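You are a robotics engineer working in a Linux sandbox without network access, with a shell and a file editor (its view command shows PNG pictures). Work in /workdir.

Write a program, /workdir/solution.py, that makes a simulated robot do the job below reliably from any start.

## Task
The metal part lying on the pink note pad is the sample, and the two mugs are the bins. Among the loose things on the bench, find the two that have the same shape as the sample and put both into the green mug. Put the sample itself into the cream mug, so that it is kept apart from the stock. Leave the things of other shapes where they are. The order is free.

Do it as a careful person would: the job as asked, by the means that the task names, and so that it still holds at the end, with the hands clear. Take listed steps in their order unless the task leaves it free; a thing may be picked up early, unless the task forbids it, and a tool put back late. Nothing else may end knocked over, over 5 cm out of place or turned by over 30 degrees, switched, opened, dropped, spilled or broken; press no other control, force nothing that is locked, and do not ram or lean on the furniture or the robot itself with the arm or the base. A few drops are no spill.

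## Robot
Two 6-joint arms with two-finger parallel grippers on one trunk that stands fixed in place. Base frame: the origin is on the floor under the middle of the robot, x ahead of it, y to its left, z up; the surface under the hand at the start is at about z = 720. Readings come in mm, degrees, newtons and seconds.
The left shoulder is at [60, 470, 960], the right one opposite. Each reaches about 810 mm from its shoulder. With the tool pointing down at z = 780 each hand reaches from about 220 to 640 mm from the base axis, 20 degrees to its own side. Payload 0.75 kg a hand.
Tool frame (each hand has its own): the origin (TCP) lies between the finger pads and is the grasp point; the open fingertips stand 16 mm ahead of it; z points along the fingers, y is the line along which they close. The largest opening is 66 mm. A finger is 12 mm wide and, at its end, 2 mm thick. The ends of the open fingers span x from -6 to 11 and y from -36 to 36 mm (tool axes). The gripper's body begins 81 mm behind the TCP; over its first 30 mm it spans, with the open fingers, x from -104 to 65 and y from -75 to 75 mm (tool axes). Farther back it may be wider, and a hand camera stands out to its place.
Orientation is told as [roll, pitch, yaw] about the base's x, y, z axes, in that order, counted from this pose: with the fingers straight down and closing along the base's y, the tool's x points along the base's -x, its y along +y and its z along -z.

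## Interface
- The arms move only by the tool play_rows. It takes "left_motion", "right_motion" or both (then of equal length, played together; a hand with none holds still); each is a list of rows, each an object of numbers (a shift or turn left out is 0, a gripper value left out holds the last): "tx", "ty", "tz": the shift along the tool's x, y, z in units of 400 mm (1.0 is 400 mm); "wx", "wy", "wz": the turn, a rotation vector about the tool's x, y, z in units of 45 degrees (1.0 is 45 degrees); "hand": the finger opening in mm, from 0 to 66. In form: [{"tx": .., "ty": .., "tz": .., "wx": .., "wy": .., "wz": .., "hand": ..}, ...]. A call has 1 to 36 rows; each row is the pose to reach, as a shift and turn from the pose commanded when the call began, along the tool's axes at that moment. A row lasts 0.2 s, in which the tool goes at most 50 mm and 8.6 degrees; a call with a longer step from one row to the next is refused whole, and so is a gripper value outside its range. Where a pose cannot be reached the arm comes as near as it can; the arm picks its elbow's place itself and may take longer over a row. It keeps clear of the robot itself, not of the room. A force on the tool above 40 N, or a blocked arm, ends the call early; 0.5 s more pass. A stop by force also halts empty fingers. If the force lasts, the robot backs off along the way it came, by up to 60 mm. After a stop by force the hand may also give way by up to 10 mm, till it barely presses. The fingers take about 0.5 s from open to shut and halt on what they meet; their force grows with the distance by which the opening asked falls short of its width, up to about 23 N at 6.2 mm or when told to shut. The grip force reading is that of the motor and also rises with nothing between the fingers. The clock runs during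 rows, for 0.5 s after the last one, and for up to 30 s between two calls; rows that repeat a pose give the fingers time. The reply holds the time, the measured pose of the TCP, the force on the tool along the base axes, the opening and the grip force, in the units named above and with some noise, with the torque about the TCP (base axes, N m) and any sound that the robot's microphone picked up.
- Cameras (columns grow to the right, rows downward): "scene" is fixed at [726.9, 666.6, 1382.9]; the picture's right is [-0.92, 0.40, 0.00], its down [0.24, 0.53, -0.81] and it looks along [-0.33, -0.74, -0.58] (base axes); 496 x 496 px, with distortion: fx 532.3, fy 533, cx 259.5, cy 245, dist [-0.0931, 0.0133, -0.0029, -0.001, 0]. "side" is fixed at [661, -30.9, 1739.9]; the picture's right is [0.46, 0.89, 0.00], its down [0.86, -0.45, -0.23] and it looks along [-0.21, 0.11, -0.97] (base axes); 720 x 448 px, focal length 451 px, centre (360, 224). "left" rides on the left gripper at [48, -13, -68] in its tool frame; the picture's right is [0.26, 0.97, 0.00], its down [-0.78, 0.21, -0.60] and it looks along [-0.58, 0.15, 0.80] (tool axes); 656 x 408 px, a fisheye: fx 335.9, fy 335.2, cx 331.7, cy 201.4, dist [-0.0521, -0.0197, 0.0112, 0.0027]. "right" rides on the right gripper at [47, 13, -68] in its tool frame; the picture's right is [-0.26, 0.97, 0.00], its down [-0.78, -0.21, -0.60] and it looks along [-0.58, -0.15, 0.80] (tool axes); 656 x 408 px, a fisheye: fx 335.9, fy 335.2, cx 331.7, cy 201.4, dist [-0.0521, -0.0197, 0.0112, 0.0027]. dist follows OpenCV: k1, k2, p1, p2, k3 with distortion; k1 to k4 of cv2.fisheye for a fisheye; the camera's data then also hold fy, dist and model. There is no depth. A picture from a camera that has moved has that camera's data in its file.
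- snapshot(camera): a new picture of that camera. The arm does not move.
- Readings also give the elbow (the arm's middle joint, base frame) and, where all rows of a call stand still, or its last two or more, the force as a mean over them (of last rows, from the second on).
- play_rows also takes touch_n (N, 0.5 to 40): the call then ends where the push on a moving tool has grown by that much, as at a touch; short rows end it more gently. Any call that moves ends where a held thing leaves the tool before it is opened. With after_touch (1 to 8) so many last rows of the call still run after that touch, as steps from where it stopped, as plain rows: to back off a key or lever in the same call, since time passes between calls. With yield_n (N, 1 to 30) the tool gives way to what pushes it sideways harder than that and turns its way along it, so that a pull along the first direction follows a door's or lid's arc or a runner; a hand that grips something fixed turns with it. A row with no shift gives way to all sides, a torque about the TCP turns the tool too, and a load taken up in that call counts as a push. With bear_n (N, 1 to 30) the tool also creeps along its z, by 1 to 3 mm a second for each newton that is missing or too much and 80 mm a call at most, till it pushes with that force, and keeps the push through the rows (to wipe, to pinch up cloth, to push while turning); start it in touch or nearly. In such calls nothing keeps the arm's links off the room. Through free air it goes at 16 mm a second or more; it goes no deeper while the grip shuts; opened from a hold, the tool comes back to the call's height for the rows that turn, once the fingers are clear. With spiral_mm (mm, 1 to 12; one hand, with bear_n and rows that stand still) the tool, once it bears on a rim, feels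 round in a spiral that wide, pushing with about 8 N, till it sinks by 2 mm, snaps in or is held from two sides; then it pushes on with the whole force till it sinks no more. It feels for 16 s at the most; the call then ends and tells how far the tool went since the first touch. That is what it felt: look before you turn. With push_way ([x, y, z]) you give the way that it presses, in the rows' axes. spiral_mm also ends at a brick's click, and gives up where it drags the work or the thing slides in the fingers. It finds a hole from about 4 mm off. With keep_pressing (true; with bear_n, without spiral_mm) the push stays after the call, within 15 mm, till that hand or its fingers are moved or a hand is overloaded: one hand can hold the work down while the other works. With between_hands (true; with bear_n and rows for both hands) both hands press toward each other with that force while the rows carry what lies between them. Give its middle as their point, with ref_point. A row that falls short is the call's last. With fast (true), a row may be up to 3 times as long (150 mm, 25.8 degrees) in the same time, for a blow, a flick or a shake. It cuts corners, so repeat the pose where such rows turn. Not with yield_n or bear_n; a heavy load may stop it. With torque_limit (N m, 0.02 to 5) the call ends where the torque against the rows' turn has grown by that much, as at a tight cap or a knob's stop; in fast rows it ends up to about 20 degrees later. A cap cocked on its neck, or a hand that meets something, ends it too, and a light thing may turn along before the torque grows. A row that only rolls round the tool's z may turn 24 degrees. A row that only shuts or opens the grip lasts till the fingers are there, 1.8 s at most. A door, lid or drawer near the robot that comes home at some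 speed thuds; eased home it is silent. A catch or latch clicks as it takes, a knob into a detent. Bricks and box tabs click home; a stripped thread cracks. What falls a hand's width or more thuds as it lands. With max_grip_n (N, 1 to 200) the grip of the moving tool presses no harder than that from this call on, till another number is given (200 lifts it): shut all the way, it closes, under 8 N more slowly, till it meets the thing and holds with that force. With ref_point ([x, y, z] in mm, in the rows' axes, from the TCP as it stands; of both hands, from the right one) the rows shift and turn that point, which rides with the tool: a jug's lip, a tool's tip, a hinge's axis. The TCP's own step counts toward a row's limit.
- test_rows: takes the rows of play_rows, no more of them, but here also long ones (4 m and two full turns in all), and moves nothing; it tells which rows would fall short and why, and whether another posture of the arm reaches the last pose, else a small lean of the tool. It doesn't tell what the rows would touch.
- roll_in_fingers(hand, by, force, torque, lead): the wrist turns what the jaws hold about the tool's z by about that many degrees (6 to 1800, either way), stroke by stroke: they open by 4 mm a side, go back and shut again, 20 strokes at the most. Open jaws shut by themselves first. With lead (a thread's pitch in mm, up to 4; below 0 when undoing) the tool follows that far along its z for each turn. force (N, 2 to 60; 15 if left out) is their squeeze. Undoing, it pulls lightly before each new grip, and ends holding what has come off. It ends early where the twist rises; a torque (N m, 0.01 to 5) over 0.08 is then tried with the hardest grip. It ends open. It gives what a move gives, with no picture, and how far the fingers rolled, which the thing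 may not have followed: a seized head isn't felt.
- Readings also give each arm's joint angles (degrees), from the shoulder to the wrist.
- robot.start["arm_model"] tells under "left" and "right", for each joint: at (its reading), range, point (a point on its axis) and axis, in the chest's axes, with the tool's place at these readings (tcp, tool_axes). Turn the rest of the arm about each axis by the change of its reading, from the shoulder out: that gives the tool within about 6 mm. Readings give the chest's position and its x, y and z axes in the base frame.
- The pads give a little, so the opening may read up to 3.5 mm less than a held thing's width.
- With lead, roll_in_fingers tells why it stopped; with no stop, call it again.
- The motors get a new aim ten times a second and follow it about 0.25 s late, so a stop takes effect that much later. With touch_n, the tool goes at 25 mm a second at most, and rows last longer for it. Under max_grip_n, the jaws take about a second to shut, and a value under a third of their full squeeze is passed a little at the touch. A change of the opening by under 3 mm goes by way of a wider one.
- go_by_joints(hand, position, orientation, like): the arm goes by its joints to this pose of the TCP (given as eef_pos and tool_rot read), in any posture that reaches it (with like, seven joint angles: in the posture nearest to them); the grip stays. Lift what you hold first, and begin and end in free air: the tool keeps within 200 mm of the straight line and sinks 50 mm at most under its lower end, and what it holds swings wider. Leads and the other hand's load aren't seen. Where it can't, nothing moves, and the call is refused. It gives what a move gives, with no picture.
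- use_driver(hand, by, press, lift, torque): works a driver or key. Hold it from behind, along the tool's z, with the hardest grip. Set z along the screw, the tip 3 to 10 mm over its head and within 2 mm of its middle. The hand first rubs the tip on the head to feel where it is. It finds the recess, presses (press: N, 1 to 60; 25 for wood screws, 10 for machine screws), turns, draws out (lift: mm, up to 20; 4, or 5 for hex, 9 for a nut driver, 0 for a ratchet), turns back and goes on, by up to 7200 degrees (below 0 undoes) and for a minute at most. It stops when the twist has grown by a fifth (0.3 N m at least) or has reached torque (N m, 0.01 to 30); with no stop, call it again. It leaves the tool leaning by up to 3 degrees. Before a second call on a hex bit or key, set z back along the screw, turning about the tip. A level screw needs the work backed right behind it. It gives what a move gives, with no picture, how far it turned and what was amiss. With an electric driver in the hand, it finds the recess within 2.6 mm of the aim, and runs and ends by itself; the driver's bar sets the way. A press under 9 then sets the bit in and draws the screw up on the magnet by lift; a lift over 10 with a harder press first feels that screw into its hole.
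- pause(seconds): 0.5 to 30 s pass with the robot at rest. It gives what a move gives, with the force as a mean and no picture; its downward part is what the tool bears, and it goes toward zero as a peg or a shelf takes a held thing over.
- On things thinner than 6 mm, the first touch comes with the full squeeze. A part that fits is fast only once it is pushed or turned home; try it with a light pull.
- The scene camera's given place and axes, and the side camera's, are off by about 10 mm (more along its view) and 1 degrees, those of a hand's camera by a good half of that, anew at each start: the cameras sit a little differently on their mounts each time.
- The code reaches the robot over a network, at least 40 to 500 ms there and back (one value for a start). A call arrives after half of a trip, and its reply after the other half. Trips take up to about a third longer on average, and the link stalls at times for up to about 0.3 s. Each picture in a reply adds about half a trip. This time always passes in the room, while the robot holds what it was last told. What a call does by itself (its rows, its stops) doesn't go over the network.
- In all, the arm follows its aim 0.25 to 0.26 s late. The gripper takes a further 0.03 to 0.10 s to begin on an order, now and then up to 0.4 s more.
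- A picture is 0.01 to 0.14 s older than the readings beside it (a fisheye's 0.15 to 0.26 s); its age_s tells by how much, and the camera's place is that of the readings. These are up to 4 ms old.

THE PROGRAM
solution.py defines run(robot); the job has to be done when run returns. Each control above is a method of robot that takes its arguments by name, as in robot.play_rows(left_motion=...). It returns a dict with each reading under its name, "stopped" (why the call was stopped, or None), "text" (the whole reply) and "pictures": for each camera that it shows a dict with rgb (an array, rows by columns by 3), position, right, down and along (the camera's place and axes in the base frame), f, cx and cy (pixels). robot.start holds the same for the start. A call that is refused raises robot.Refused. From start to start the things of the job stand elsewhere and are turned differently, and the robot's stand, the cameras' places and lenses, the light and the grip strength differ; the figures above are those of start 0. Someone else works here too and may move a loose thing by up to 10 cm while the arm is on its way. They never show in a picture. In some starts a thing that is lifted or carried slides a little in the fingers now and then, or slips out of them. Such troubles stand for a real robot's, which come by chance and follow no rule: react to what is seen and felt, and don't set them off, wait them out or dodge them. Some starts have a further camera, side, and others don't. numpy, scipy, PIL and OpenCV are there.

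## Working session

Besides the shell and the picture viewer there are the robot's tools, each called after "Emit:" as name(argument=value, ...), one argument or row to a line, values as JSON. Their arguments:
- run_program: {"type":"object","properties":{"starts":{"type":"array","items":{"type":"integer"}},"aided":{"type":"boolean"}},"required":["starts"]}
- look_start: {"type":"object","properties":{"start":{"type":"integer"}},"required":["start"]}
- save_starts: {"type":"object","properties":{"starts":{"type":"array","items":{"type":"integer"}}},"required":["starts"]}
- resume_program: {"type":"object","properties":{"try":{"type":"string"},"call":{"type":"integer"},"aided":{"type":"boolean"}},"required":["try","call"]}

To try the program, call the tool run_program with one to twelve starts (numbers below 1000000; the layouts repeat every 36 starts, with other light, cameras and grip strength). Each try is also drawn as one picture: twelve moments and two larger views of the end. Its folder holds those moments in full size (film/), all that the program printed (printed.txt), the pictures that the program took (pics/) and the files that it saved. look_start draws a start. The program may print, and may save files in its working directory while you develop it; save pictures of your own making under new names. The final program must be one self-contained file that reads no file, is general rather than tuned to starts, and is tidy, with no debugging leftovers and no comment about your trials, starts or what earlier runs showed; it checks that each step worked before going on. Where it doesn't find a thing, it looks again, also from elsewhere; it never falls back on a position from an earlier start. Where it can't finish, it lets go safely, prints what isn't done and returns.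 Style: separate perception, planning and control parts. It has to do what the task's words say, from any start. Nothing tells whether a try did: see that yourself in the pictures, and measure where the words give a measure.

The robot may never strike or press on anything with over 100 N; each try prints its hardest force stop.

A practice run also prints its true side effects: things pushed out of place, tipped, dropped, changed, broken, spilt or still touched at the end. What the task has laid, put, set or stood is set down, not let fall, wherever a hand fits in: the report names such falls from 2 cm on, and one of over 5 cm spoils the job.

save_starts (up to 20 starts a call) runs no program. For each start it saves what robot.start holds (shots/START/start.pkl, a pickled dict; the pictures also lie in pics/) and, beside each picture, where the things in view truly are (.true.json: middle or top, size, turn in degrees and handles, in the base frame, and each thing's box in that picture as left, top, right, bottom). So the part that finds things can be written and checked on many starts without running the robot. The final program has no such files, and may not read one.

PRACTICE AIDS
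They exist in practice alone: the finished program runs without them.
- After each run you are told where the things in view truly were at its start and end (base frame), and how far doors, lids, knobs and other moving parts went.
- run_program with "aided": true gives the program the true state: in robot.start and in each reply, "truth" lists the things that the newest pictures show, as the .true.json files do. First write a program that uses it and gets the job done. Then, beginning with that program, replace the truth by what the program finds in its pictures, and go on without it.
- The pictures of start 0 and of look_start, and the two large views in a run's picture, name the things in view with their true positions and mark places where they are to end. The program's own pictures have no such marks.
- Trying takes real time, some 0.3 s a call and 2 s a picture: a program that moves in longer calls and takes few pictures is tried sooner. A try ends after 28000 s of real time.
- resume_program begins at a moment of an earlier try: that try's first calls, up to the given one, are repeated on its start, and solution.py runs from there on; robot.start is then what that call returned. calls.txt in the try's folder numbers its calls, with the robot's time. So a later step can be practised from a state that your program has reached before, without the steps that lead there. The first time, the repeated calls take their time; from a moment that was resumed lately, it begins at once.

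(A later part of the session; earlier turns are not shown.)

View /workdir/dev/m1.png

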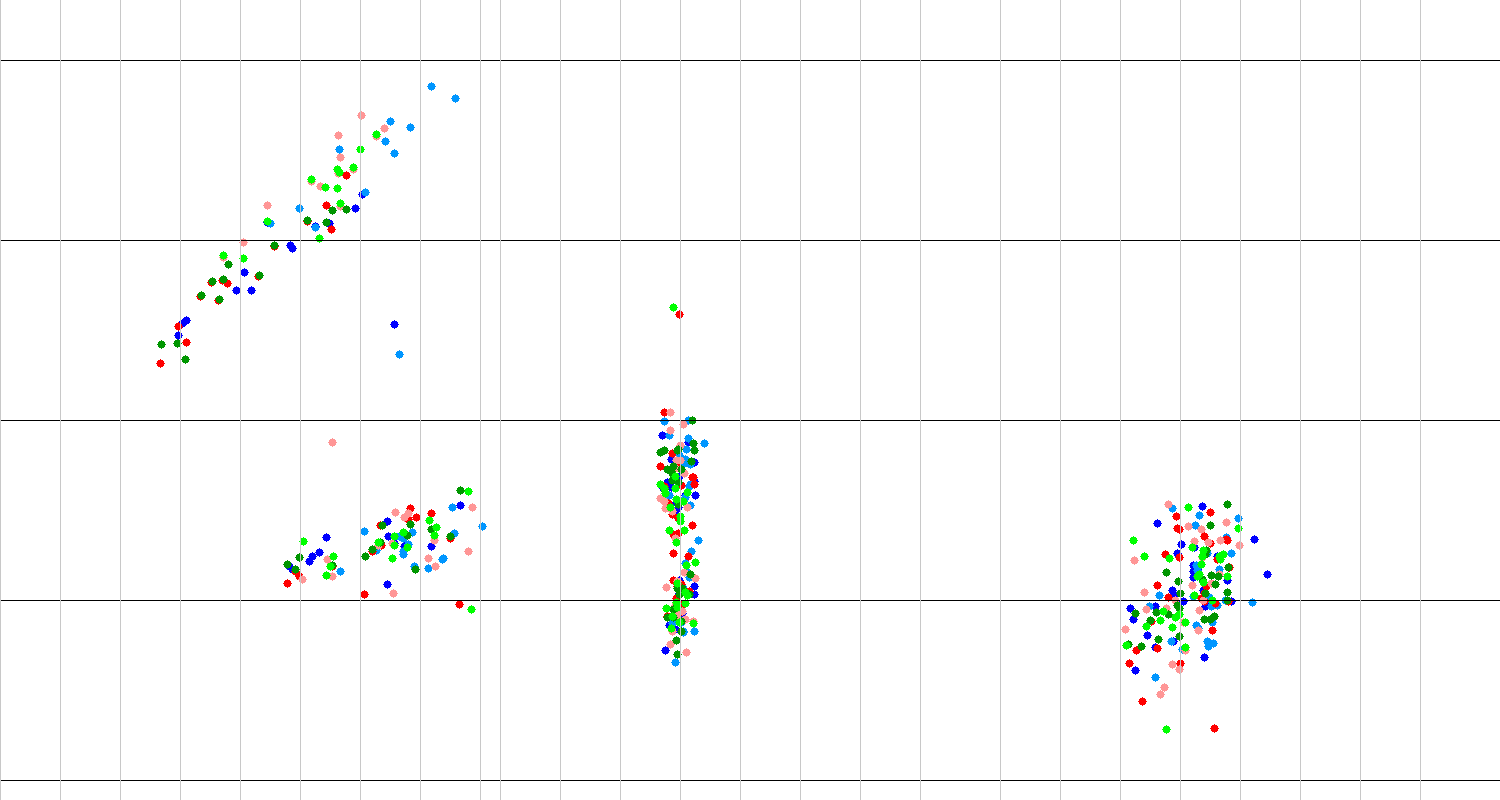

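```bash
cd /workdir; ls; ls dev runs; cat solution.py; cat dev/kin.py; cat dev/cam.py dev/vis.py dev/mont.py
```

```text
dev
pics
runs
shots
solution.py
start0
dev:
__pycache__
ba1.py
ba2.py
ba3.py
cam.py
cam2.py
err0.pkl
err15.pkl
err16.pkl
fing.py
fing2.py
fingcams.pkl
fric.py
kin.py
m1.png
m2.png
mont.py
pairs0.pkl
pairs15.pkl
pairs16.pkl
truth.py
vis.py

runs:
003_start0
004_start0
004_start15
004_start16
import sys; sys.path.insert(0,'/workdir/dev')
from kin import *
import pickle
def run(robot):
    rs=np.random.RandomState(1);log=[]
    st=robot.start
    pad=[t for t in st['truth'] if t['name']=='pencil'][0]['centre']
    K={s:Kin(st,s) for s in('left','right')}
    def park(s):
        sg=1 if s=='left' else -1
        robot.go_by_joints(hand=s,position=[330,sg*470,1080],orientation=[0,0,0])
    park('left');park('right')
    for s in('left','right'):
        k=K[s];n=0;sg=1 if s=='left' else -1
        while n<28:
            R=toolR(rs.uniform(-180,180),rs.uniform(-35,25))@rotv(np.radians([rs.uniform(-20,20),0,0]))
            tgt=np.array([pad[0]+rs.uniform(30,130),pad[1]-100+sg*rs.uniform(0,120),720])
            al=R@np.array([-.4,0,.9]);cam=tgt-al*rs.uniform(300,450)
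            p=cam-R@np.array([48,0,-68])
            q=k.ik(p,R)
            if p[2]<940 or p[0]<230 or not k.ok(q,10) or q[5]<25 or abs(q[4])>90: continue
            try: r=robot.go_by_joints(hand=s,position=list(p),orientation=list(to_rpy(R)),like=list(q))
            except robot.Refused as e:
                print('refused',e);continue
            r=robot.pause(seconds=0.7)
            sn=robot.snapshot(camera=s)
            log.append(dict(side=s,p=p,R=R,q=q,r=r,pic=sn['pictures'][s],truth=sn['truth']))
            print(s,np.round(q),np.round(r[s+'_joint angles']-q,1),np.round(r[s+'_eef_pos']-p,1),r['stopped'])
            n+=1
        park(s)
    pickle.dump(dict(start=st,log=log),open('cal.pkl','wb'))
    print(log[-1]['truth'][0])
import numpy as np
from scipy.spatial.transform import Rotation as Ro
DOWN=np.diag([-1.,1,-1])
def rotv(v): return Ro.from_rotvec(v).as_matrix()
def logv(R): return Ro.from_matrix(R).as_rotvec()
def from_rpy(r): return Ro.from_euler('xyz',r,degrees=True).as_matrix()@DOWN
def to_rpy(R): return Ro.from_matrix(R@DOWN).as_euler('xyz',degrees=True)
def toolR(heading,pitch):
    return rotv([0,0,np.radians(heading)])@rotv([0,-np.radians(pitch),0])@DOWN
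class Kin:
    def __init__(s,start,side):
        m=start['arm_model'][side];s.m=m;s.side=side;s.sg=1 if side=='right' else -1
        s.c=np.array([0,0,960.])
        s.P=np.array(m['point'])+s.c;s.A=np.array(m['axis']);s.at=np.array(m['at']);s.rng=np.array(m['range'])
        s.tcp=np.array(m['tcp'])+s.c
        u,_,v=np.linalg.svd(np.array(m['tool_axes']).T);s.R=u@v
        s.sh=s.P[1];s.l1=np.linalg.norm(s.P[3]-s.P[1]);s.l2=np.linalg.norm(s.P[5]-s.P[3]);s.l3=np.linalg.norm(s.tcp-s.P[5])
        e=s.P[3]-s.P[1];h=np.radians(s.sg*s.at[0])
        s.off=np.degrees(np.arctan2(e[0]*np.cos(h)+e[1]*np.sin(h),e[2]))-s.at[1]
    def fk(s,q,frames=False):
        R=np.eye(3);t=np.zeros(3);F=[]
        for p,a,d in zip(s.P,s.A,np.radians(np.array(q)-s.at)):
            F.append((R@p+t,R@a))
            Q=rotv(a*d);t=t+R@(p-Q@p);R=R@Q
        if frames: return R@s.tcp+t,R@s.R,F
        return R@s.tcp+t,R@s.R
    def ik(s,p,R,flip=False):
        w=p-s.l3*R[:,2]-s.sh
        h=np.arctan2(w[1],w[0]);r=np.hypot(w[0],w[1]);d=np.hypot(r,w[2])
        if d>s.l1+s.l2-1: return None
        b=np.arccos((d*d-s.l1**2-s.l2**2)/(2*s.l1*s.l2))
        a=np.arctan2(r,w[2])-np.arctan2(s.l2*np.sin(b),s.l1+s.l2*np.cos(b))
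        F=rotv([0,0,h])@rotv([0,a+b,0]);M=F.T@R
        k=-1 if flip else 1
        q6=k*np.arccos(np.clip(M[2,2],-1,1));q5=np.arctan2(k*M[1,2],k*M[0,2]);q7=np.arctan2(k*M[2,1],-k*M[2,0])
        q=np.degrees([s.sg*h,a,0,b,s.sg*q5,q6,s.sg*q7]);q[1]-=s.off;q[3]+=s.off
        return q
    def ok(s,q,m=3):
        i=[0,1,3,4,5,6]
        return q is not None and (q[i]>s.rng[i,0]+m).all() and (q[i]<s.rng[i,1]-m).all()
if __name__=='__main__':
    import pickle
    d=pickle.load(open('/workdir/shots/3/start.pkl','rb'))
    for sd in('left','right'):
        k=Kin(d,sd);print(k.l1,k.l2,k.l3,k.off)
        print(k.ik(np.array(d[sd+'_eef_pos']),from_rpy(d[sd+'_tool_rot'])),d[sd+'_joint angles'])
        q=[20,30,0,60,40,-50,100];print(k.ik(*k.fk(q),True))
import numpy as np, json, pickle
from scipy.spatial.transform import Rotation as Ro
from scipy.optimize import least_squares
def camRt(p):
    R=np.array([p['right'],p['down'],p['along']],float).T
    u,_,v=np.linalg.svd(R); return u@v,np.array(p['position'],float)
def proj_c(p,X):
    f=p['f'];fy=p.get('fy',f)
    if p.get('model')=='fisheye':
        r=np.hypot(X[...,0],X[...,1])+1e-12; th=np.arctan2(r,X[...,2]);k=p['dist']
        td=th*(1+k[0]*th**2+k[1]*th**4+k[2]*th**6+k[3]*th**8)
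        x=X[...,0]/r*td;y=X[...,1]/r*td
    else:
        x=X[...,0]/X[...,2];y=X[...,1]/X[...,2]
        if 'dist' in p:
            k1,k2,p1,p2,k3=p['dist'];r2=x*x+y*y;g=1+k1*r2+k2*r2**2+k3*r2**3
            x,y=x*g+2*p1*x*y+p2*(r2+2*x*x),y*g+p1*(r2+2*y*y)+2*p2*x*y
    return np.stack([f*x+p['cx'],fy*y+p['cy']],-1)
def proj(p,P,R=None,t=None):
    if R is None: R,t=camRt(p)
    return proj_c(p,(np.asarray(P,float)-t)@R)
def corners(t):
    s=np.array(t['size'])/2;y=np.radians(t['yaw'])
    C=np.array([[a,b,c] for a in(-1,1) for b in(-1,1) for c in(-1,1)])*s
    c=np.array(t['centre'],float); c[2]=np.mean(t['foot_top_z'])
    return C@Ro.from_rotvec([0,0,y]).as_matrix().T+c
def truepose(p,things,W,H):
    R0,t0=camRt(p)
    th=[t for t in things if t.get('size') and t.get('tilt',9)<=1 and 'box' in t]
    def res(x):
        R=Ro.from_rotvec(x[:3]).as_matrix()@R0;t=t0+x[3:]
        r=[]
        for o in th:
            u=proj(p,corners(o),R,t);b=np.r_[u.min(0),u.max(0)];B=np.array(o['box'])
            ok=(B>0)&(B<np.array([W,H,W,H])-1)
            if ok.all(): r+=list(b-B)
        return np.r_[r,x[3:]/50,x[:3]]
    s=least_squares(res,np.zeros(6),loss='soft_l1',x_scale=[.01]*3+[3]*3)
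    return Ro.from_rotvec(s.x[:3]).as_matrix()@R0,t0+s.x[3:],s.x,np.sqrt(np.mean(s.fun[:-6]**2)),len(s.fun)-6
if __name__=='__main__':
    np.set_printoptions(precision=1,suppress=True,linewidth=200)
    for c in ['left','right','scene']:
      for s in range(20):
        d=pickle.load(open(f'/workdir/shots/{s}/start.pkl','rb'));p=d['pictures'][c]
        H,W=p['rgb'].shape[:2]
        R,t,x,e,n=truepose(p,json.load(open(f'/workdir/shots/{s}/pics/000_{c}.true.json'))['things'],W,H)
        ex=''
        if c!='scene':
            R0,t0=camRt(p);tcp=np.array(d[c+'_eef_pos']); ex=t+R@R0.T@(tcp-t0)-tcp
        print(c,s,(W,H),p['f'],p['cx'],p['cy'],'rot',np.degrees(x[:3]),'pos',x[3:],'rms %.2f'%e,n,'tcp',ex, p['position'] if c=='scene' else '')
import sys; sys.path.insert(0,'/workdir/dev')
from cam import *
from kin import *
from mont import mont
import cv2
def rays_c(p,u):
    x=(u[...,0]-p['cx'])/p['f'];y=(u[...,1]-p['cy'])/p['fy'];td=np.hypot(x,y)+1e-12;th=td.copy();k=p['dist']
    for _ in range(8): th=td/(1+k[0]*th**2+k[1]*th**4+k[2]*th**6+k[3]*th**8)
    return np.stack([np.sin(th)*x/td,np.sin(th)*y/td,np.cos(th)],-1)
def ortho(p,x0,x1,y0,y1,res=1,z=724,R=None,t=None,img=None):
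    X,Y=np.meshgrid(np.arange(x0,x1,res),np.arange(y0,y1,res),indexing='ij')
    u=proj(p,np.stack([X,Y,0*X+z],-1),R,t).astype(np.float32)
    return cv2.remap(p['rgb'] if img is None else img,u[...,0],u[...,1],cv2.INTER_CUBIC),u
import sys,cv2,numpy as np
def mont(files,out,cols,scale=1.0,gamma=1.0):
    ims=[cv2.imread(f) if isinstance(f,str) else f for f in files]
    ims=[i for i in ims if i is not None]
    h=max(i.shape[0] for i in ims);w=max(i.shape[1] for i in ims)
    rows=(len(ims)+cols-1)//cols
    M=np.zeros((rows*h,cols*w,3),np.uint8)
    for k,i in enumerate(ims):
        if i.ndim==2: i=np.dstack([i]*3)
        M[k//cols*h:k//cols*h+i.shape[0],k%cols*w:k%cols*w+i.shape[1]]=i
    if scale!=1: M=cv2.resize(M,None,fx=scale,fy=scale,interpolation=cv2.INTER_AREA if scale<1 else cv2.INTER_CUBIC)
    if gamma!=1: M=(255*(M/255.)**gamma).astype(np.uint8)
    cv2.imwrite(out,M)
if __name__=='__main__':
    mont(sys.argv[4:],sys.argv[1],int(sys.argv[2]),float(sys.argv[3]))
```

```bash
cd /workdir; cat dev/ba1.py; cat dev/ba3.py; cat dev/cam2.py; cat dev/truth.py
```

```text
import sys; sys.path.insert(0,'/workdir/dev')
from vis import *
from scipy.sparse import lil_matrix
np.set_printoptions(precision=1,suppress=True,linewidth=200)
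fc=pickle.load(open('dev/fingcams.pkl','rb'))
HULL=[[[-3,-.3,15.2],[-27,6.4,-54],[6.4,1.5,17],[18.7,22,-38],[6.5,.3,17],[18.5,5,-39],[-20,27,-54]],[[x,y,z] for x,z in [(18,-39),(25,-44),(27,-50),(24,-57),(15,-64),(-24,-64),(-24,-54),(10,-90),(-24,-90)] for y in(6,33)]]
def fmask(p,R,t,w=66):
    m=np.ones(p['rgb'].shape[:2],np.uint8)
    for sg in(-1,1):
        for H in HULL:
            H=np.array(H,float)+[0,w/2,0];s=np.linspace(0,1,7)[:,None,None,None];X=(H[None,:,None]*s+H[None,None]*(1-s)).reshape(-1,3)
            cv2.fillConvexPoly(m,cv2.convexHull(proj(p,X*[1,sg,1],R,t).astype(np.int32)),0)
    y,x=np.mgrid[:408,:656];m[np.hypot(x-p['cx'],y-p['cy'])>335]=0;m[385:]=0
    return cv2.erode(m,np.ones((5,5)))
def feats(p,m):
    g=np.log(p['rgb'].astype(np.float32).mean(-1)+12)
    o,u=ortho(p,100,950,-450,450,1,725,img=g);mm=cv2.remap(m,u[...,0],u[...,1],cv2.INTER_NEAREST)
    X,Y=np.mgrid[100:950,-450:450];t=p['position'];mm[np.hypot(X-t[0],Y-t[1])>1.7*(t[2]-720)]=0
    mf=mm.astype(np.float32)
    o=o-cv2.GaussianBlur(o*mf,(0,0),25)/(cv2.GaussianBlur(mf,(0,0),25)+1e-3);o=((o*mf)*110+128).clip(0,255).astype(np.uint8)
    sift=cv2.SIFT_create(contrastThreshold=.02,edgeThreshold=8)
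    k=sift.detect(o,cv2.erode(mm,np.ones((15,15))))
    k=list({(round(a.pt[0]),round(a.pt[1])):a for a in k if a.size<25}.values())
    for a in k:a.angle=0
    k,d=sift.compute(o,k)
    P=np.array([[a.pt[1]+100,a.pt[0]-450,725] for a in k])
    return P,proj(p,P),d,o
if __name__=='__main__':
  for si,s in enumerate((0,15,16)):
    d=pickle.load(open(f'runs/004_start{s}/cal.pkl','rb'));L=d['log']
    M={sd:fmask(*fc[2*si+j][:3]) for j,sd in enumerate(('left','right'))}
    F=[feats(l['pic'],M[l['side']]) for l in L]
    print([len(f[0]) for f in F])
    bf=cv2.BFMatcher();pairs=[]
    for i in range(len(L)):
        for j in range(i):
            gate=(np.linalg.norm(F[i][0][:,None]-F[j][0][None],axis=2)<110).astype(np.uint8)
            mm=[m[0] for m in bf.knnMatch(F[i][2],F[j][2],2,gate) if len(m)>1 and m[0].distance<.75*m[1].distance]
            if len(mm)<8: continue
            a=np.array([m.queryIdx for m in mm]);b=np.array([m.trainIdx for m in mm])
            H,inl=cv2.findHomography(F[i][0][a,:2],F[j][0][b,:2],cv2.RANSAC,5)
            if H is None or inl.sum()<7: continue
            inl=inl.ravel()>0;pairs.append((i,j,a[inl],b[inl]))
    cnt=np.zeros(len(L),int)
    for i,j,a,b in pairs: cnt[i]+=len(a);cnt[j]+=len(a)
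    print(len(pairs),cnt)
    pickle.dump(([f[:2] for f in F],pairs),open(f'dev/pairs{s}.pkl','wb'))
    if s==15: mont([f[3] for f in F[::10]],'dev/m1.png',3,.7)
import sys; sys.path.insert(0,'/workdir/dev')
from vis import *
np.set_printoptions(precision=2,suppress=True,linewidth=220)
for s in (0,15,16):
    d=pickle.load(open(f'runs/004_start{s}/cal.pkl','rb'));L=d['log'];E,X=pickle.load(open(f'dev/err{s}.pkl','rb'))
    for sd in('left','right'):
        k=Kin(d['start'],sd);B={};Y=[]
        for l,e in zip(L,E):
            if l['side']!=sd: continue
            q=np.array(l['r'][sd+'_joint angles']);p,R,F=k.fk(q,True);D=np.pi/180
            J=np.array([np.r_[a,np.cross(a,p-o)]*D for o,a in F])[[0,1,3,4,5,6]];I=np.eye(3);Z=np.zeros((3,3))
            dp=(p-[380,0,1000])/100
            b=dict(joint=J,baserot=np.c_[I*D,Z],basepos=np.c_[Z,I],toolrot=np.c_[R.T*D,Z],toolpos=np.c_[Z,R.T],
              mount=np.array([np.r_[a,np.cross(a,p-k.sh)]*D for a in I[:2]]),
              jrot=J*[1,1,1,0,0,0],jpos=J*[0,0,0,1,1,1],
              sag=J[1:5]*J[1:5,5:6]/5,
              lash=J*np.clip((q-l['q']-[0,1.3,0,.35,0,0,0])[[0,1,3,4,5,6]]/[.15,1,.4,.3,.3,.3],-1,1)[:,None],
              linpos=np.array([np.r_[0,0,0,a*x] for a in I for x in dp]),linrot=np.array([np.r_[a*x*D,0,0,0] for a in I for x in dp]),
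              scale=np.r_[0,0,0,dp][None])
            for n in b:B.setdefault(n,[]).append(b[n])
            Y.append(e)
        Y=np.array(Y)
        # whiten: displacement at the table under the view is far better known than the rotation
        Wl=[]
        for l in L:
            if l['side']!=sd: continue
            Rc,tc=camRt(l['pic']);v=Rc@[0,-.2,1];v=tc+v*(725-tc[2])/v[2]-l['r'][sd+'_eef_pos']
            Wl.append(np.block([[np.eye(3)/np.radians(.25),Z],[-np.cross(I,v),I]]))
        Wl=np.array(Wl)
        print('start',s,sd)
        for m in(['baserot','basepos'],['baserot','basepos','toolrot','toolpos'],['joint','basepos','toolrot','toolpos','mount','scale'],['joint','baserot','basepos','toolrot','toolpos','scale'],['joint','baserot','basepos','toolrot','toolpos','mount','scale'],['joint','baserot','basepos','toolrot','toolpos','mount','scale','lash','sag'],['baserot','basepos','toolrot','toolpos','linpos','linrot']):
            A=np.concatenate([np.array(B[n]) for n in m],1).transpose(0,2,1);Aw=(Wl@A).reshape(-1,A.shape[2]);y=(Wl@Y[...,None]).ravel()
            x=np.linalg.solve(Aw.T@Aw+np.eye(Aw.shape[1])*.003,Aw.T@y);r=Y-A@x
            print('  ','+'.join(m),'rot',np.degrees(r[:,:3].std(0)),'pos',r[:,3:].std(0),'table',(y-Aw@x).reshape(-1,6)[:,3:].std(0))
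            if 'mount' in m: print('        ',x)
import sys; sys.path.insert(0,'/workdir/dev')
from cam import *
A=np.linspace(0,2*np.pi,40,endpoint=False)
def shape(t):
    s=np.array(t['size'])/2;n=t['name']
    if n=='mug':
        C=np.vstack([np.c_[39*np.cos(A),39*np.sin(A),0*A+47.5],np.c_[37*np.cos(A),37*np.sin(A),0*A-47.5]]+[np.c_[45+32*np.cos(A),0*A+y,5+32*np.sin(A)] for y in(-5,5)])-[19,0,0]
    elif n=='teaspoon':
        C=np.vstack([np.c_[47+23*np.cos(A),14.5*np.sin(A),0*A+3],[[-70,3,-5],[-70,-3,-5]]])
    elif n in('marker pen','pencil'):
        C=np.vstack([np.c_[0*A+x,s[2]*.8*np.cos(A),s[2]*.8*np.sin(A)] for x in(-s[0],s[0])])
    else: C=np.array([[a,b,c] for a in(-1,1) for b in(-1,1) for c in(-1,1)])*s
    c=np.array(t['centre'],float); c[2]=np.mean(t['foot_top_z'])
    return C@Ro.from_rotvec([0,0,np.radians(t['yaw'])]).as_matrix().T+c
def box(p,P,R,t):
    X=(P-t)@R;q=X[:,:2]/X[:,2:];a,b=q.min(0),q.max(0)
    Q=np.array([[x,y,1] for x in np.linspace(a[0],b[0],3) for y in np.linspace(a[1],b[1],3)])
    u=proj_c(p,Q);return np.r_[u.min(0),u.max(0)]
def truepose(p,things,W,H,v=False):
    R0,t0=camRt(p)
    th=[t for t in things if t.get('size') and t.get('tilt',9)<=1 and 'box' in t and t['name']!='room key' and ((np.array(t['box'])>0)&(np.array(t['box'])<np.array([W,H,W,H])-1)).all()]
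    S=[shape(o) for o in th]
    def res(x):
        R=Ro.from_rotvec(x[:3]).as_matrix()@R0;t=t0+x[3:]
        return np.r_[np.ravel([box(p,s,R,t)-o['box'] for o,s in zip(th,S)]),x[3:]/30,x[:3]*3]
    s=least_squares(res,np.zeros(6),loss='soft_l1',x_scale=[.01]*3+[3]*3)
    s=least_squares(res,s.x,loss='cauchy',x_scale=[.01]*3+[3]*3)
    if v:
        for o,r in zip(th,s.fun[:-6].reshape(-1,4)): print('    ',o['name'],r)
    return Ro.from_rotvec(s.x[:3]).as_matrix()@R0,t0+s.x[3:],s.x,np.median(abs(s.fun[:-6])),len(s.fun)-6
if __name__=='__main__':
    np.set_printoptions(precision=1,suppress=True,linewidth=200)
    for c in ['left','right','scene']:
      for s in range(20):
        d=pickle.load(open(f'/workdir/shots/{s}/start.pkl','rb'));p=d['pictures'][c]
        H,W=p['rgb'].shape[:2]
        R,t,x,e,n=truepose(p,json.load(open(f'/workdir/shots/{s}/pics/000_{c}.true.json'))['things'],W,H,s==4)
        ex=''
        if c!='scene':
            R0,t0=camRt(p);tcp=np.array(d[c+'_eef_pos']); ex=t+R@R0.T@(tcp-t0)-tcp
        print(c,s,'rot',np.degrees(x[:3]),'pos',x[3:],'med %.2f'%e,n,'tcp',ex)
import json,glob,sys,pickle
def things(s):
    out=[]
    for f in sorted(glob.glob(f'/workdir/shots/{s}/pics/*.true.json')):
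        for t in json.load(open(f))['things']:
            if not any(o['name']==t['name'] and o.get('centre')==t.get('centre') for o in out): out.append(t)
    return out
if __name__=='__main__':
    for s in sys.argv[1:]:
        d=pickle.load(open(f'/workdir/shots/{s}/start.pkl','rb'))
        print('---',s,d['left_eef_pos'],d['right_eef_pos'],d['chest position'],list(d['pictures']))
        for t in sorted(things(s),key=lambda t:t['name']):
            print('  ',t['name'],t.get('centre'),t.get('size'),t.get('yaw'),t.get('tilt'),t.get('foot_top_z'),t.get('handles',''))
```

```bash
cd /workdir; cat dev/ba2.py; cat dev/fing2.py; python3 dev/truth.py 0 1 34; python3 dev/ba3.py 2>&1 | head -40
```

```text
import sys; sys.path.insert(0,'/workdir/dev')
from ba1 import *
import scipy.sparse as sp, scipy.sparse.linalg as spl
def tracks(F,pairs):
    from collections import defaultdict
    nb=defaultdict(set)
    for i,j,a,b in pairs:
        for x,y in zip(a,b): nb[(i,x)].add((j,y));nb[(j,y)].add((i,x))
    used=set();T=[]
    for n in sorted(nb,key=lambda n:-len(nb[n])):
        if n in used: continue
        t={m[0]:m for m in nb[n] if m not in used};t[n[0]]=n
        if len(t)>=4: T.append(list(t.values()));used|=set(t.values())
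    return T
def blob(p,m,c,kind):
    I=p['rgb'].astype(float)+8;I=cv2.GaussianBlur(I,(0,0),.8);r,g,b=np.log(I).transpose(2,0,1)
    M={'key':(g-b>.55)&(r-g>-.05)&(r-g<.45),'pad':(r-g>.25)&(r-g<.65)&(b-g>-.06)}[kind]
    M=cv2.morphologyEx(M.astype(np.uint8),cv2.MORPH_OPEN,np.ones((3,3)))
    n,l,st,ce=cv2.connectedComponentsWithStats(M);u=proj(p,c)
    k=[i for i in range(1,n) if st[i,4]>100 and np.linalg.norm(ce[i]-u)<50 and m[cv2.dilate((l==i).astype(np.uint8),np.ones((5,5)))>0].all() and st[i,1]>1]
    return ce[k[0]] if len(k)==1 else None
for si,s in enumerate((0,15,16)):
    d=pickle.load(open(f'runs/004_start{s}/cal.pkl','rb'));L=d['log'];F,pairs=pickle.load(open(f'dev/pairs{s}.pkl','rb'))
    T=tracks(F,pairs);N=len(L)
    ci=np.array([i for t in T for i,_ in t]);pi=np.array([k for k,t in enumerate(T) for _ in t]);U=np.array([F[i][1][a] for t in T for i,a in t])
    X=np.array([np.median([F[i][0][a] for i,a in t],0) for t in T])
    Rt=np.array([from_rpy(l['r'][l['side']+'_tool_rot']) for l in L]);pt=np.array([l['r'][l['side']+'_eef_pos'] for l in L])
    Rm=np.array([fc[2*si+(l['side']=='right')][1] for l in L]);tm=np.array([fc[2*si+(l['side']=='right')][2] for l in L])
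    E=np.zeros((N,6));p=L[0]['pic']
    def pr(E,X):
        R=Ro.from_rotvec(E[:,:3]).as_matrix()@Rt;t=pt+E[:,3:]+np.einsum('nij,nj->ni',R,tm);R=R@Rm
        return proj_c(p,np.einsum('ni,nij->nj',X[pi]-t[ci],R[ci]))-U
    for it in range(25):
        r=pr(E,X);sc=max(1,30*.6**it);w=1/np.sqrt(1+(r**2).sum(1)/sc**2);rows=[];cols=[];vals=[];n=len(r)
        for k in range(9):
            e=np.zeros(9);e[k]=1e-4;J=(pr(E+e[:6],X+e[6:])-r)/1e-4*w[:,None]
            rows+=[np.arange(2*n)];cols+=[np.repeat(ci*6+k if k<6 else 6*N+pi*3+k-6,2)];vals+=[J.ravel()]
        J=sp.csr_matrix((np.concatenate(vals),(np.concatenate(rows),np.concatenate(cols))))
        W=np.r_[np.tile([1/.1**2]*3+[1/30**2]*3,N),np.c_[np.zeros((len(X),2))+1e-6,1/(100+(X[:,2]-727)**2)].ravel()]
        x0=np.r_[E.ravel(),((X-727)*[0,0,1]).ravel()]
        dx=spl.spsolve((J.T@J+sp.diags(W)).tocsc(),-J.T@(r*w[:,None]).ravel()-W*x0);E+=dx[:6*N].reshape(-1,6);X+=dx[6*N:].reshape(-1,3)
    print('start',s,len(T),np.median(np.linalg.norm(r,axis=1)))
    pickle.dump((E,X),open(f'dev/err{s}.pkl','wb'))
    if s==15:
      for l,e,R in sorted(zip(L,E,Rt),key=lambda a:(a[0]['side'],a[0]['q'][6])):
        print(l['side'],l['q'].round()[[0,1,3,4,5,6]],'base',np.degrees(e[:3]),e[3:],'tool',np.degrees(R.T@e[:3]),R.T@e[3:])
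import sys; sys.path.insert(0,'/workdir/dev')
from vis import *
from scipy.ndimage import map_coordinates, gaussian_filter
np.set_printoptions(precision=2,suppress=True,linewidth=200)
cams=pickle.load(open('dev/fingcams.pkl','rb'))
E3=[[(62,239),(898,409)],[(141,386),(866,228)],[(78,208),(893,379)],[None,(940,266)],[(138,227),(878,377)],[(108,407),(915,233)]]
E1=[[(192,590),(689,610)],[(322,600),(778,548)],[(182,565),(692,610)],[(268,610),(803,610)],[(238,555),(696,590)],[(312,610),(803,575)]]
def fit(a,b,O):
    def res(x):
        r=[]
        for (p,R,t,_),o in zip(cams,O):
            for sg,u in zip((-1,1),o):
                if u is None: continue
                d=R@rays_c(p,(np.array(u)+.5)/1.5-.5);n=np.cross(np.array(a)*[1,sg,1]-t,np.r_[x,b[2]]*[1,sg,1]-t);r.append(335*d@n/np.linalg.norm(n))
        return r
    s=least_squares(res,b[:2]);print(s.x,s.fun);return np.r_[s.x,b[2]]
A=np.array([6.32,33.33,16.94]);B=np.array([-2.2,32.57,15.16])
D=fit(A+[0,1,0],[20,58,-38],E3);C=fit(B,[-20,37,-54],E1)
def edges(P,n=30,lo=.04,hi=.96):
    out=[]
    for i,(p,R,t,g) in enumerate(cams):
        for sg in(-1,1):
            s=np.linspace(lo,hi,n)[:,None];X=(P[0]*(1-s)+P[1]*s)*[1,sg,1];u=proj(p,X,R,t);tg=np.gradient(u,axis=0);nr=tg[:,::-1]*[1,-1];nr/=np.linalg.norm(nr,axis=1)[:,None]
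            k=np.arange(-5,5.1,.25);U=u[:,None]+k[None,:,None]*nr[:,None]
            v=map_coordinates(gaussian_filter(np.exp(g),.7),[U[...,1],U[...,0]],order=3,mode='nearest');j=abs(np.gradient(v,axis=1)).argmax(1)
            ok=(u[:,0]>30)&(u[:,0]<620)&(u[:,1]<400)
            out.append((i,sg,U[np.arange(n),j][ok],np.where(ok,k[j]*sg,np.nan)))
    return out
def refine(P,**k):
    O=edges(P,**k)
    def res(x):
        Q=P+np.c_[x.reshape(2,2),[0,0]];r=[x/3]
        for i,sg,u,_ in O:
            p,R,t,g=cams[i];n=np.cross(Q[0]*[1,sg,1]-t,Q[1]*[1,sg,1]-t);r.append(335*rays_c(p,u)@R.T@n/np.linalg.norm(n))
        return np.concatenate(r)
    s=least_squares(res,np.zeros(4),loss='soft_l1',f_scale=.5);Q=P+np.c_[s.x.reshape(2,2),[0,0]]
    print(Q,np.median(abs(s.fun)));print(np.nanmedian([o[3] for o in edges(Q,**k)],0));return Q
e3=refine(np.array([A+[0,1,0],D]));e1=refine(np.array([B,C]));e2=refine(np.array([A,B]),n=6,lo=.2,hi=.8)
ims=[]
for p,R,t,g in cams:
    im=cv2.resize(np.dstack([(np.exp(g)*2.5).clip(0,255).astype(np.uint8)]*3),None,fx=1.5,fy=1.5)
    for sg in(-1,1):
        hull=[[e1[0],e1[1],e3[0],e3[1],A,[18.5,38,-39],[-20,60,-54]],[[x,y,z] for x,z in [(18,-39),(25,-44),(27,-50),(24,-57),(15,-64),(-20,-64),(-20,-54),(10,-90),(-20,-90)] for y in(39,64)]]
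        for H in hull:
            H=np.array(H,float);s=np.linspace(0,1,7)[:,None,None,None];X=(H[None,:,None]*s+H[None,None]*(1-s)).reshape(-1,3)
            cv2.polylines(im,[cv2.convexHull((proj(p,X*[1,sg,1],R,t)*1.5).astype(np.int32))],True,(0,255,0))
    ims.append(im)
mont(ims,'dev/m1.png',2)
--- 0 [321.7, 148.6, 1047.1] [333.5, -118.7, 1022.9] [0.1, 0.0, 960.2] ['scene', 'right', 'left', 'side']
   marker pen [400.0, 340.0, 729.0] [135.0, 20.0, 18.0] -10.0 0 [720.0, 738.0] 
   mug [612.0, 229.0, 767.0] [116.0, 78.0, 95.0] -75.0 0 [720.0, 815.0] [[626.0, 177.0, 775.0]]
   mug [652.0, -118.0, 767.0] [116.0, 78.0, 95.0] 48.0 0 [720.0, 815.0] [[688.0, -78.0, 775.0]]
   pencil [360.0, 150.0, 724.0] [172.0, 8.0, 8.0] -5.0 0 [720.0, 728.0] 
   room key [415.0, 70.0, 721.0] [50.0, 23.0, 2.0] -90.0 0 [720.0, 722.0] 
   sticky notes [495.0, -170.0, 725.0] [76.0, 76.0, 10.0] -90.0 0 [720.0, 730.0] 
   teaspoon [462.0, 207.0, 727.0] [140.0, 29.0, 14.0] 1.0 0 [720.0, 734.0] [[443.0, 206.0, 727.0]]
   teaspoon [316.0, -15.0, 727.0] [140.0, 29.0, 14.0] -151.0 0 [720.0, 734.0] [[333.0, -5.0, 727.0]]
   teaspoon [495.0, -170.0, 736.0] [140.0, 29.0, 14.0] -90.0 1 [727.0, 744.0] [[495.0, -151.0, 735.0]]
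   usb stick [345.0, -120.0, 724.0] [58.0, 18.0, 9.0] -90.0 0 [720.0, 729.0] 
--- 1 [324.8, 140.6, 1059.9] [334.4, -115.5, 1000.0] [0.2, -0.1, 960.0] ['scene', 'right', 'left', 'side']
   marker pen [400.0, 340.0, 729.0] [135.0, 20.0, 18.0] -10.0 0 [720.0, 738.0] 
   mug [547.0, 196.0, 767.0] [116.0, 78.0, 95.0] -169.0 0 [720.0, 815.0] [[495.0, 185.0, 775.0]]
   mug [632.0, -131.0, 767.0] [116.0, 78.0, 95.0] 11.0 0 [720.0, 815.0] [[684.0, -121.0, 775.0]]
   pencil [360.0, 150.0, 724.0] [172.0, 8.0, 8.0] -5.0 0 [720.0, 728.0] 
   right bench drawer [444.0, -199.0, 593.0] None None None None [[215.0, -198.0, 615.0]]
   room key [415.0, 70.0, 721.0] [50.0, 23.0, 2.0] -90.0 0 [720.0, 722.0] 
   sticky notes [495.0, -170.0, 725.0] [76.0, 76.0, 10.0] -90.0 0 [720.0, 730.0] 
   teaspoon [319.0, 224.0, 727.0] [140.0, 29.0, 14.0] -179.0 0 [720.0, 734.0] [[338.0, 224.0, 727.0]]
   teaspoon [281.0, -8.0, 727.0] [140.0, 29.0, 14.0] 9.0 0 [720.0, 734.0] [[262.0, -11.0, 727.0]]
   teaspoon [495.0, -170.0, 736.0] [140.0, 29.0, 14.0] -90.0 1 [727.0, 744.0] [[495.0, -151.0, 735.0]]
   usb stick [345.0, -120.0, 724.0] [58.0, 18.0, 9.0] -90.0 0 [720.0, 729.0] 
--- 34 [336.3, 111.6, 1047.7] [326.1, -136.6, 1001.0] [-0.1, 0.1, 959.9] ['scene', 'right', 'left', 'side']
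   coiled ivory cable [637.0, 126.0, 727.0] None None None None 
   coiled ivory cable small plug [618.0, 104.0, 732.0] [11.0, 6.0, 28.0] -163.0 87 [728.0, 737.0] 
   coiled ivory cable wide plug [658.0, 121.0, 735.0] [15.0, 8.0, 38.0] -150.0 94 [730.0, 741.0] 
   front left coiled white cable [626.0, 188.0, 727.0] None None None None 
   front left coiled white cable small plug [630.0, 211.0, 734.0] [11.0, 6.0, 28.0] 56.0 93 [730.0, 738.0] 
   front left coiled white cable wide plug [606.0, 189.0, 735.0] [15.0, 8.0, 38.0] 36.0 92 [730.0, 740.0] 
   marker pen [300.0, 290.0, 729.0] [135.0, 20.0, 18.0] -10.0 0 [720.0, 738.0] 
   mug [403.0, -16.0, 767.0] [116.0, 78.0, 95.0] -3.0 0 [720.0, 815.0] [[456.0, -19.0, 775.0]]
   mug [560.0, -68.0, 767.0] [116.0, 78.0, 95.0] 85.0 0 [720.0, 815.0] [[564.0, -15.0, 775.0]]
   pencil [260.0, 100.0, 724.0] [172.0, 8.0, 8.0] -5.0 0 [720.0, 728.0] 
   room key [315.0, 20.0, 721.0] [50.0, 23.0, 2.0] -90.0 0 [720.0, 722.0] 
   sticky notes [395.0, -220.0, 725.0] [76.0, 76.0, 10.0] -90.0 0 [720.0, 730.0] 
   teaspoon [386.0, 218.0, 727.0] [140.0, 29.0, 14.0] -176.0 0 [720.0, 734.0] [[405.0, 219.0, 727.0]]
   teaspoon [203.0, 31.0, 727.0] [140.0, 29.0, 14.0] 0.0 0 [720.0, 734.0] [[184.0, 31.0, 727.0]]
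   teaspoon [395.0, -220.0, 736.0] [140.0, 29.0, 14.0] -90.0 1 [727.0, 744.0] [[395.0, -201.0, 735.0]]
   usb stick [245.0, -170.0, 724.0] [58.0, 18.0, 9.0] -90.0 0 [720.0, 729.0] 
start 0 left
   baserot+basepos rot [1.17 0.52 0.57] pos [3.03 2.1  2.96] table [3.36 6.55 3.74]
   baserot+basepos+toolrot+toolpos rot [0.66 0.41 0.54] pos [2.71 2.41 3.04] table [2.67 2.15 2.97]
   joint+basepos+toolrot+toolpos+mount+scale rot [0.26 0.2  0.13] pos [1.28 0.97 1.17] table [0.43 0.47 0.63]
         [ 1.26  0.07 -0.43 -1.85 -1.82  0.92 -1.81  2.73 -3.82  0.03  0.01 -0.92  0.02  1.04  2.19 -0.02  0.77 -1.76]
   joint+baserot+basepos+toolrot+toolpos+scale rot [0.27 0.2  0.13] pos [1.28 1.01 1.29] table [0.51 0.48 0.87]
   joint+baserot+basepos+toolrot+toolpos+mount+scale rot [0.26 0.2  0.14] pos [1.28 0.97 1.15] table [0.4  0.45 0.62]
         [ 1.14 -0.07 -0.39 -1.74 -1.78  0.98  0.02 -0.23 -0.25 -2.01  2.18 -3.32  0.06  0.01 -0.98  0.16  1.18  1.86  0.09  0.97 -1.82]
   joint+baserot+basepos+toolrot+toolpos+mount+scale+lash+sag rot [0.25 0.2  0.14] pos [1.29 0.95 1.11] table [0.39 0.45 0.59]
         [ 1.13 -0.18 -0.33 -1.72 -1.72  0.99 -0.02 -0.31 -0.28 -1.64  1.89 -3.87  0.07 -0.03 -0.99  0.25  1.19  1.07  0.23  1.13 -1.81 -0.01 -0.01  0.01  0.    0.02 -0.01  0.06  0.01  0.18  0.26]
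   baserot+basepos+toolrot+toolpos+linpos+linrot rot [0.31 0.28 0.45] pos [1.58 1.42 2.38] table [1.74 1.87 2.33]
start 0 right
   baserot+basepos rot [0.42 0.22 0.42] pos [1.15 1.45 1.37] table [1.5  2.69 1.6 ]
   baserot+basepos+toolrot+toolpos rot [0.29 0.3  0.44] pos [1.79 1.29 1.42] table [1.6  1.7  1.51]
   joint+basepos+toolrot+toolpos+mount+scale rot [0.16 0.12 0.05] pos [0.61 0.66 0.69] table [0.22 0.31 0.49]
         [-0.07  0.63 -0.55 -1.   -1.68 -0.08 -9.52  2.89 -0.54 -0.15  0.15 -0.08  0.09  0.07  0.87 -0.21  0.4  -1.86]
   joint+baserot+basepos+toolrot+toolpos+scale rot [0.16 0.13 0.06] pos [0.67 0.65 0.68] table [0.27 0.26 0.48]
   joint+baserot+basepos+toolrot+toolpos+mount+scale rot [0.16 0.12 0.05] pos [0.62 0.66 0.67] table [0.23 0.27 0.46]
         [ -0.19   0.64  -0.57  -0.95  -1.68  -0.03  -0.01   0.02   0.22 -10.31   3.38  -0.41  -0.16   0.15  -0.03   0.03  -0.02   1.09  -0.25   0.34  -1.83]
   joint+baserot+basepos+toolrot+toolpos+mount+scale+lash+sag rot [0.14 0.12 0.05] pos [0.64 0.63 0.62] table [0.26 0.26 0.41]
         [ -0.23   0.18  -0.48  -0.94  -1.68  -0.01  -0.15   0.14   0.3  -10.09   4.1   -2.87  -0.16   0.15  -0.01   0.07   0.01   0.59  -0.14   0.22  -1.83  -0.01  -0.02  -0.02  -0.03  -0.01  -0.02  -0.16  -0.08  -0.08   0.35]
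   baserot+basepos+toolrot+toolpos+linpos+linrot rot [0.24 0.15 0.38] pos [0.72 0.94 1.28] table [0.97 1.28 1.22]
start 15 left
   baserot+basepos rot [0.68 1.04 1.07] pos [5.16 7.16 4.36] table [8.66 8.79 4.67]
   baserot+basepos+toolrot+toolpos rot [0.81 0.82 0.88] pos [5.31 4.38 4.38] table [5.22 4.93 4.41]
   joint+basepos+toolrot+toolpos+mount+scale rot [0.17 0.26 0.12] pos [1.42 0.83 0.89] table [0.54 0.43 0.66]
         [ 0.75 -0.27 -0.12  5.47  0.02  1.86 17.2  21.49 -7.8  -0.02  0.23 -1.86 -0.21  1.42  1.32 -0.22  1.16 -4.28]
   joint+baserot+basepos+toolrot+toolpos+scale rot [0.18 0.27 0.13] pos [1.66 0.94 1.61] table [0.65 0.51 1.26]
   joint+baserot+basepos+toolrot+toolpos+mount+scale rot [0.17 0.26 0.12] pos [1.4  0.78 0.79] table [0.44 0.41 0.55]
         [ 0.89  0.1  -0.23  5.4  -0.08  1.79  0.29  0.23  0.3  17.29 22.35 -8.8  -0.05  0.24 -1.78 -0.51  1.22  2.03 -0.67  0.87 -4.09]
   joint+baserot+basepos+toolrot+toolpos+mount+scale+lash+sag rot [0.14 0.25 0.12] pos [1.33 0.75 0.72] table [0.41 0.44 0.53]
         [  0.95  -0.85   0.38   5.41   0.02   1.8    0.28   0.19   0.32  18.87  21.17 -11.95  -0.03   0.17  -1.8   -0.39   1.2   -0.33  -0.41   1.11  -3.92  -0.01   0.02  -0.01  -0.01   0.01  -0.02  -0.22   0.33   0.46   0.41]
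   baserot+basepos+toolrot+toolpos+linpos+linrot rot [0.3  0.4  0.43] pos [1.76 1.66 3.84] table [2.41 2.19 3.83]
start 15 right
   baserot+basepos rot [0.82 0.42 0.86] pos [7.36 4.1  2.27] table [7.05 6.57 2.51]
   baserot+basepos+toolrot+toolpos rot [0.68 0.35 0.84] pos [3.47 4.16 2.61] table [3.32 3.43 2.39]
   joint+basepos+toolrot+toolpos+mount+scale rot [0.17 0.22 0.08] pos [1.06 0.83 0.91] table [0.31 0.45 0.66]
         [ -3.33  -0.96  -0.19   1.46   2.87  -0.79 -19.38  18.02  -9.34   0.2    0.13  -0.79  -1.05  -0.25   3.37  -0.22   1.45  -4.35]
   joint+baserot+basepos+toolrot+toolpos+scale rot [0.17 0.25 0.09] pos [1.42 0.88 1.48] table [0.66 0.58 1.22]
   joint+baserot+basepos+toolrot+toolpos+mount+scale rot [0.17 0.22 0.08] pos [1.05 0.83 0.92] table [0.3  0.44 0.66]
```

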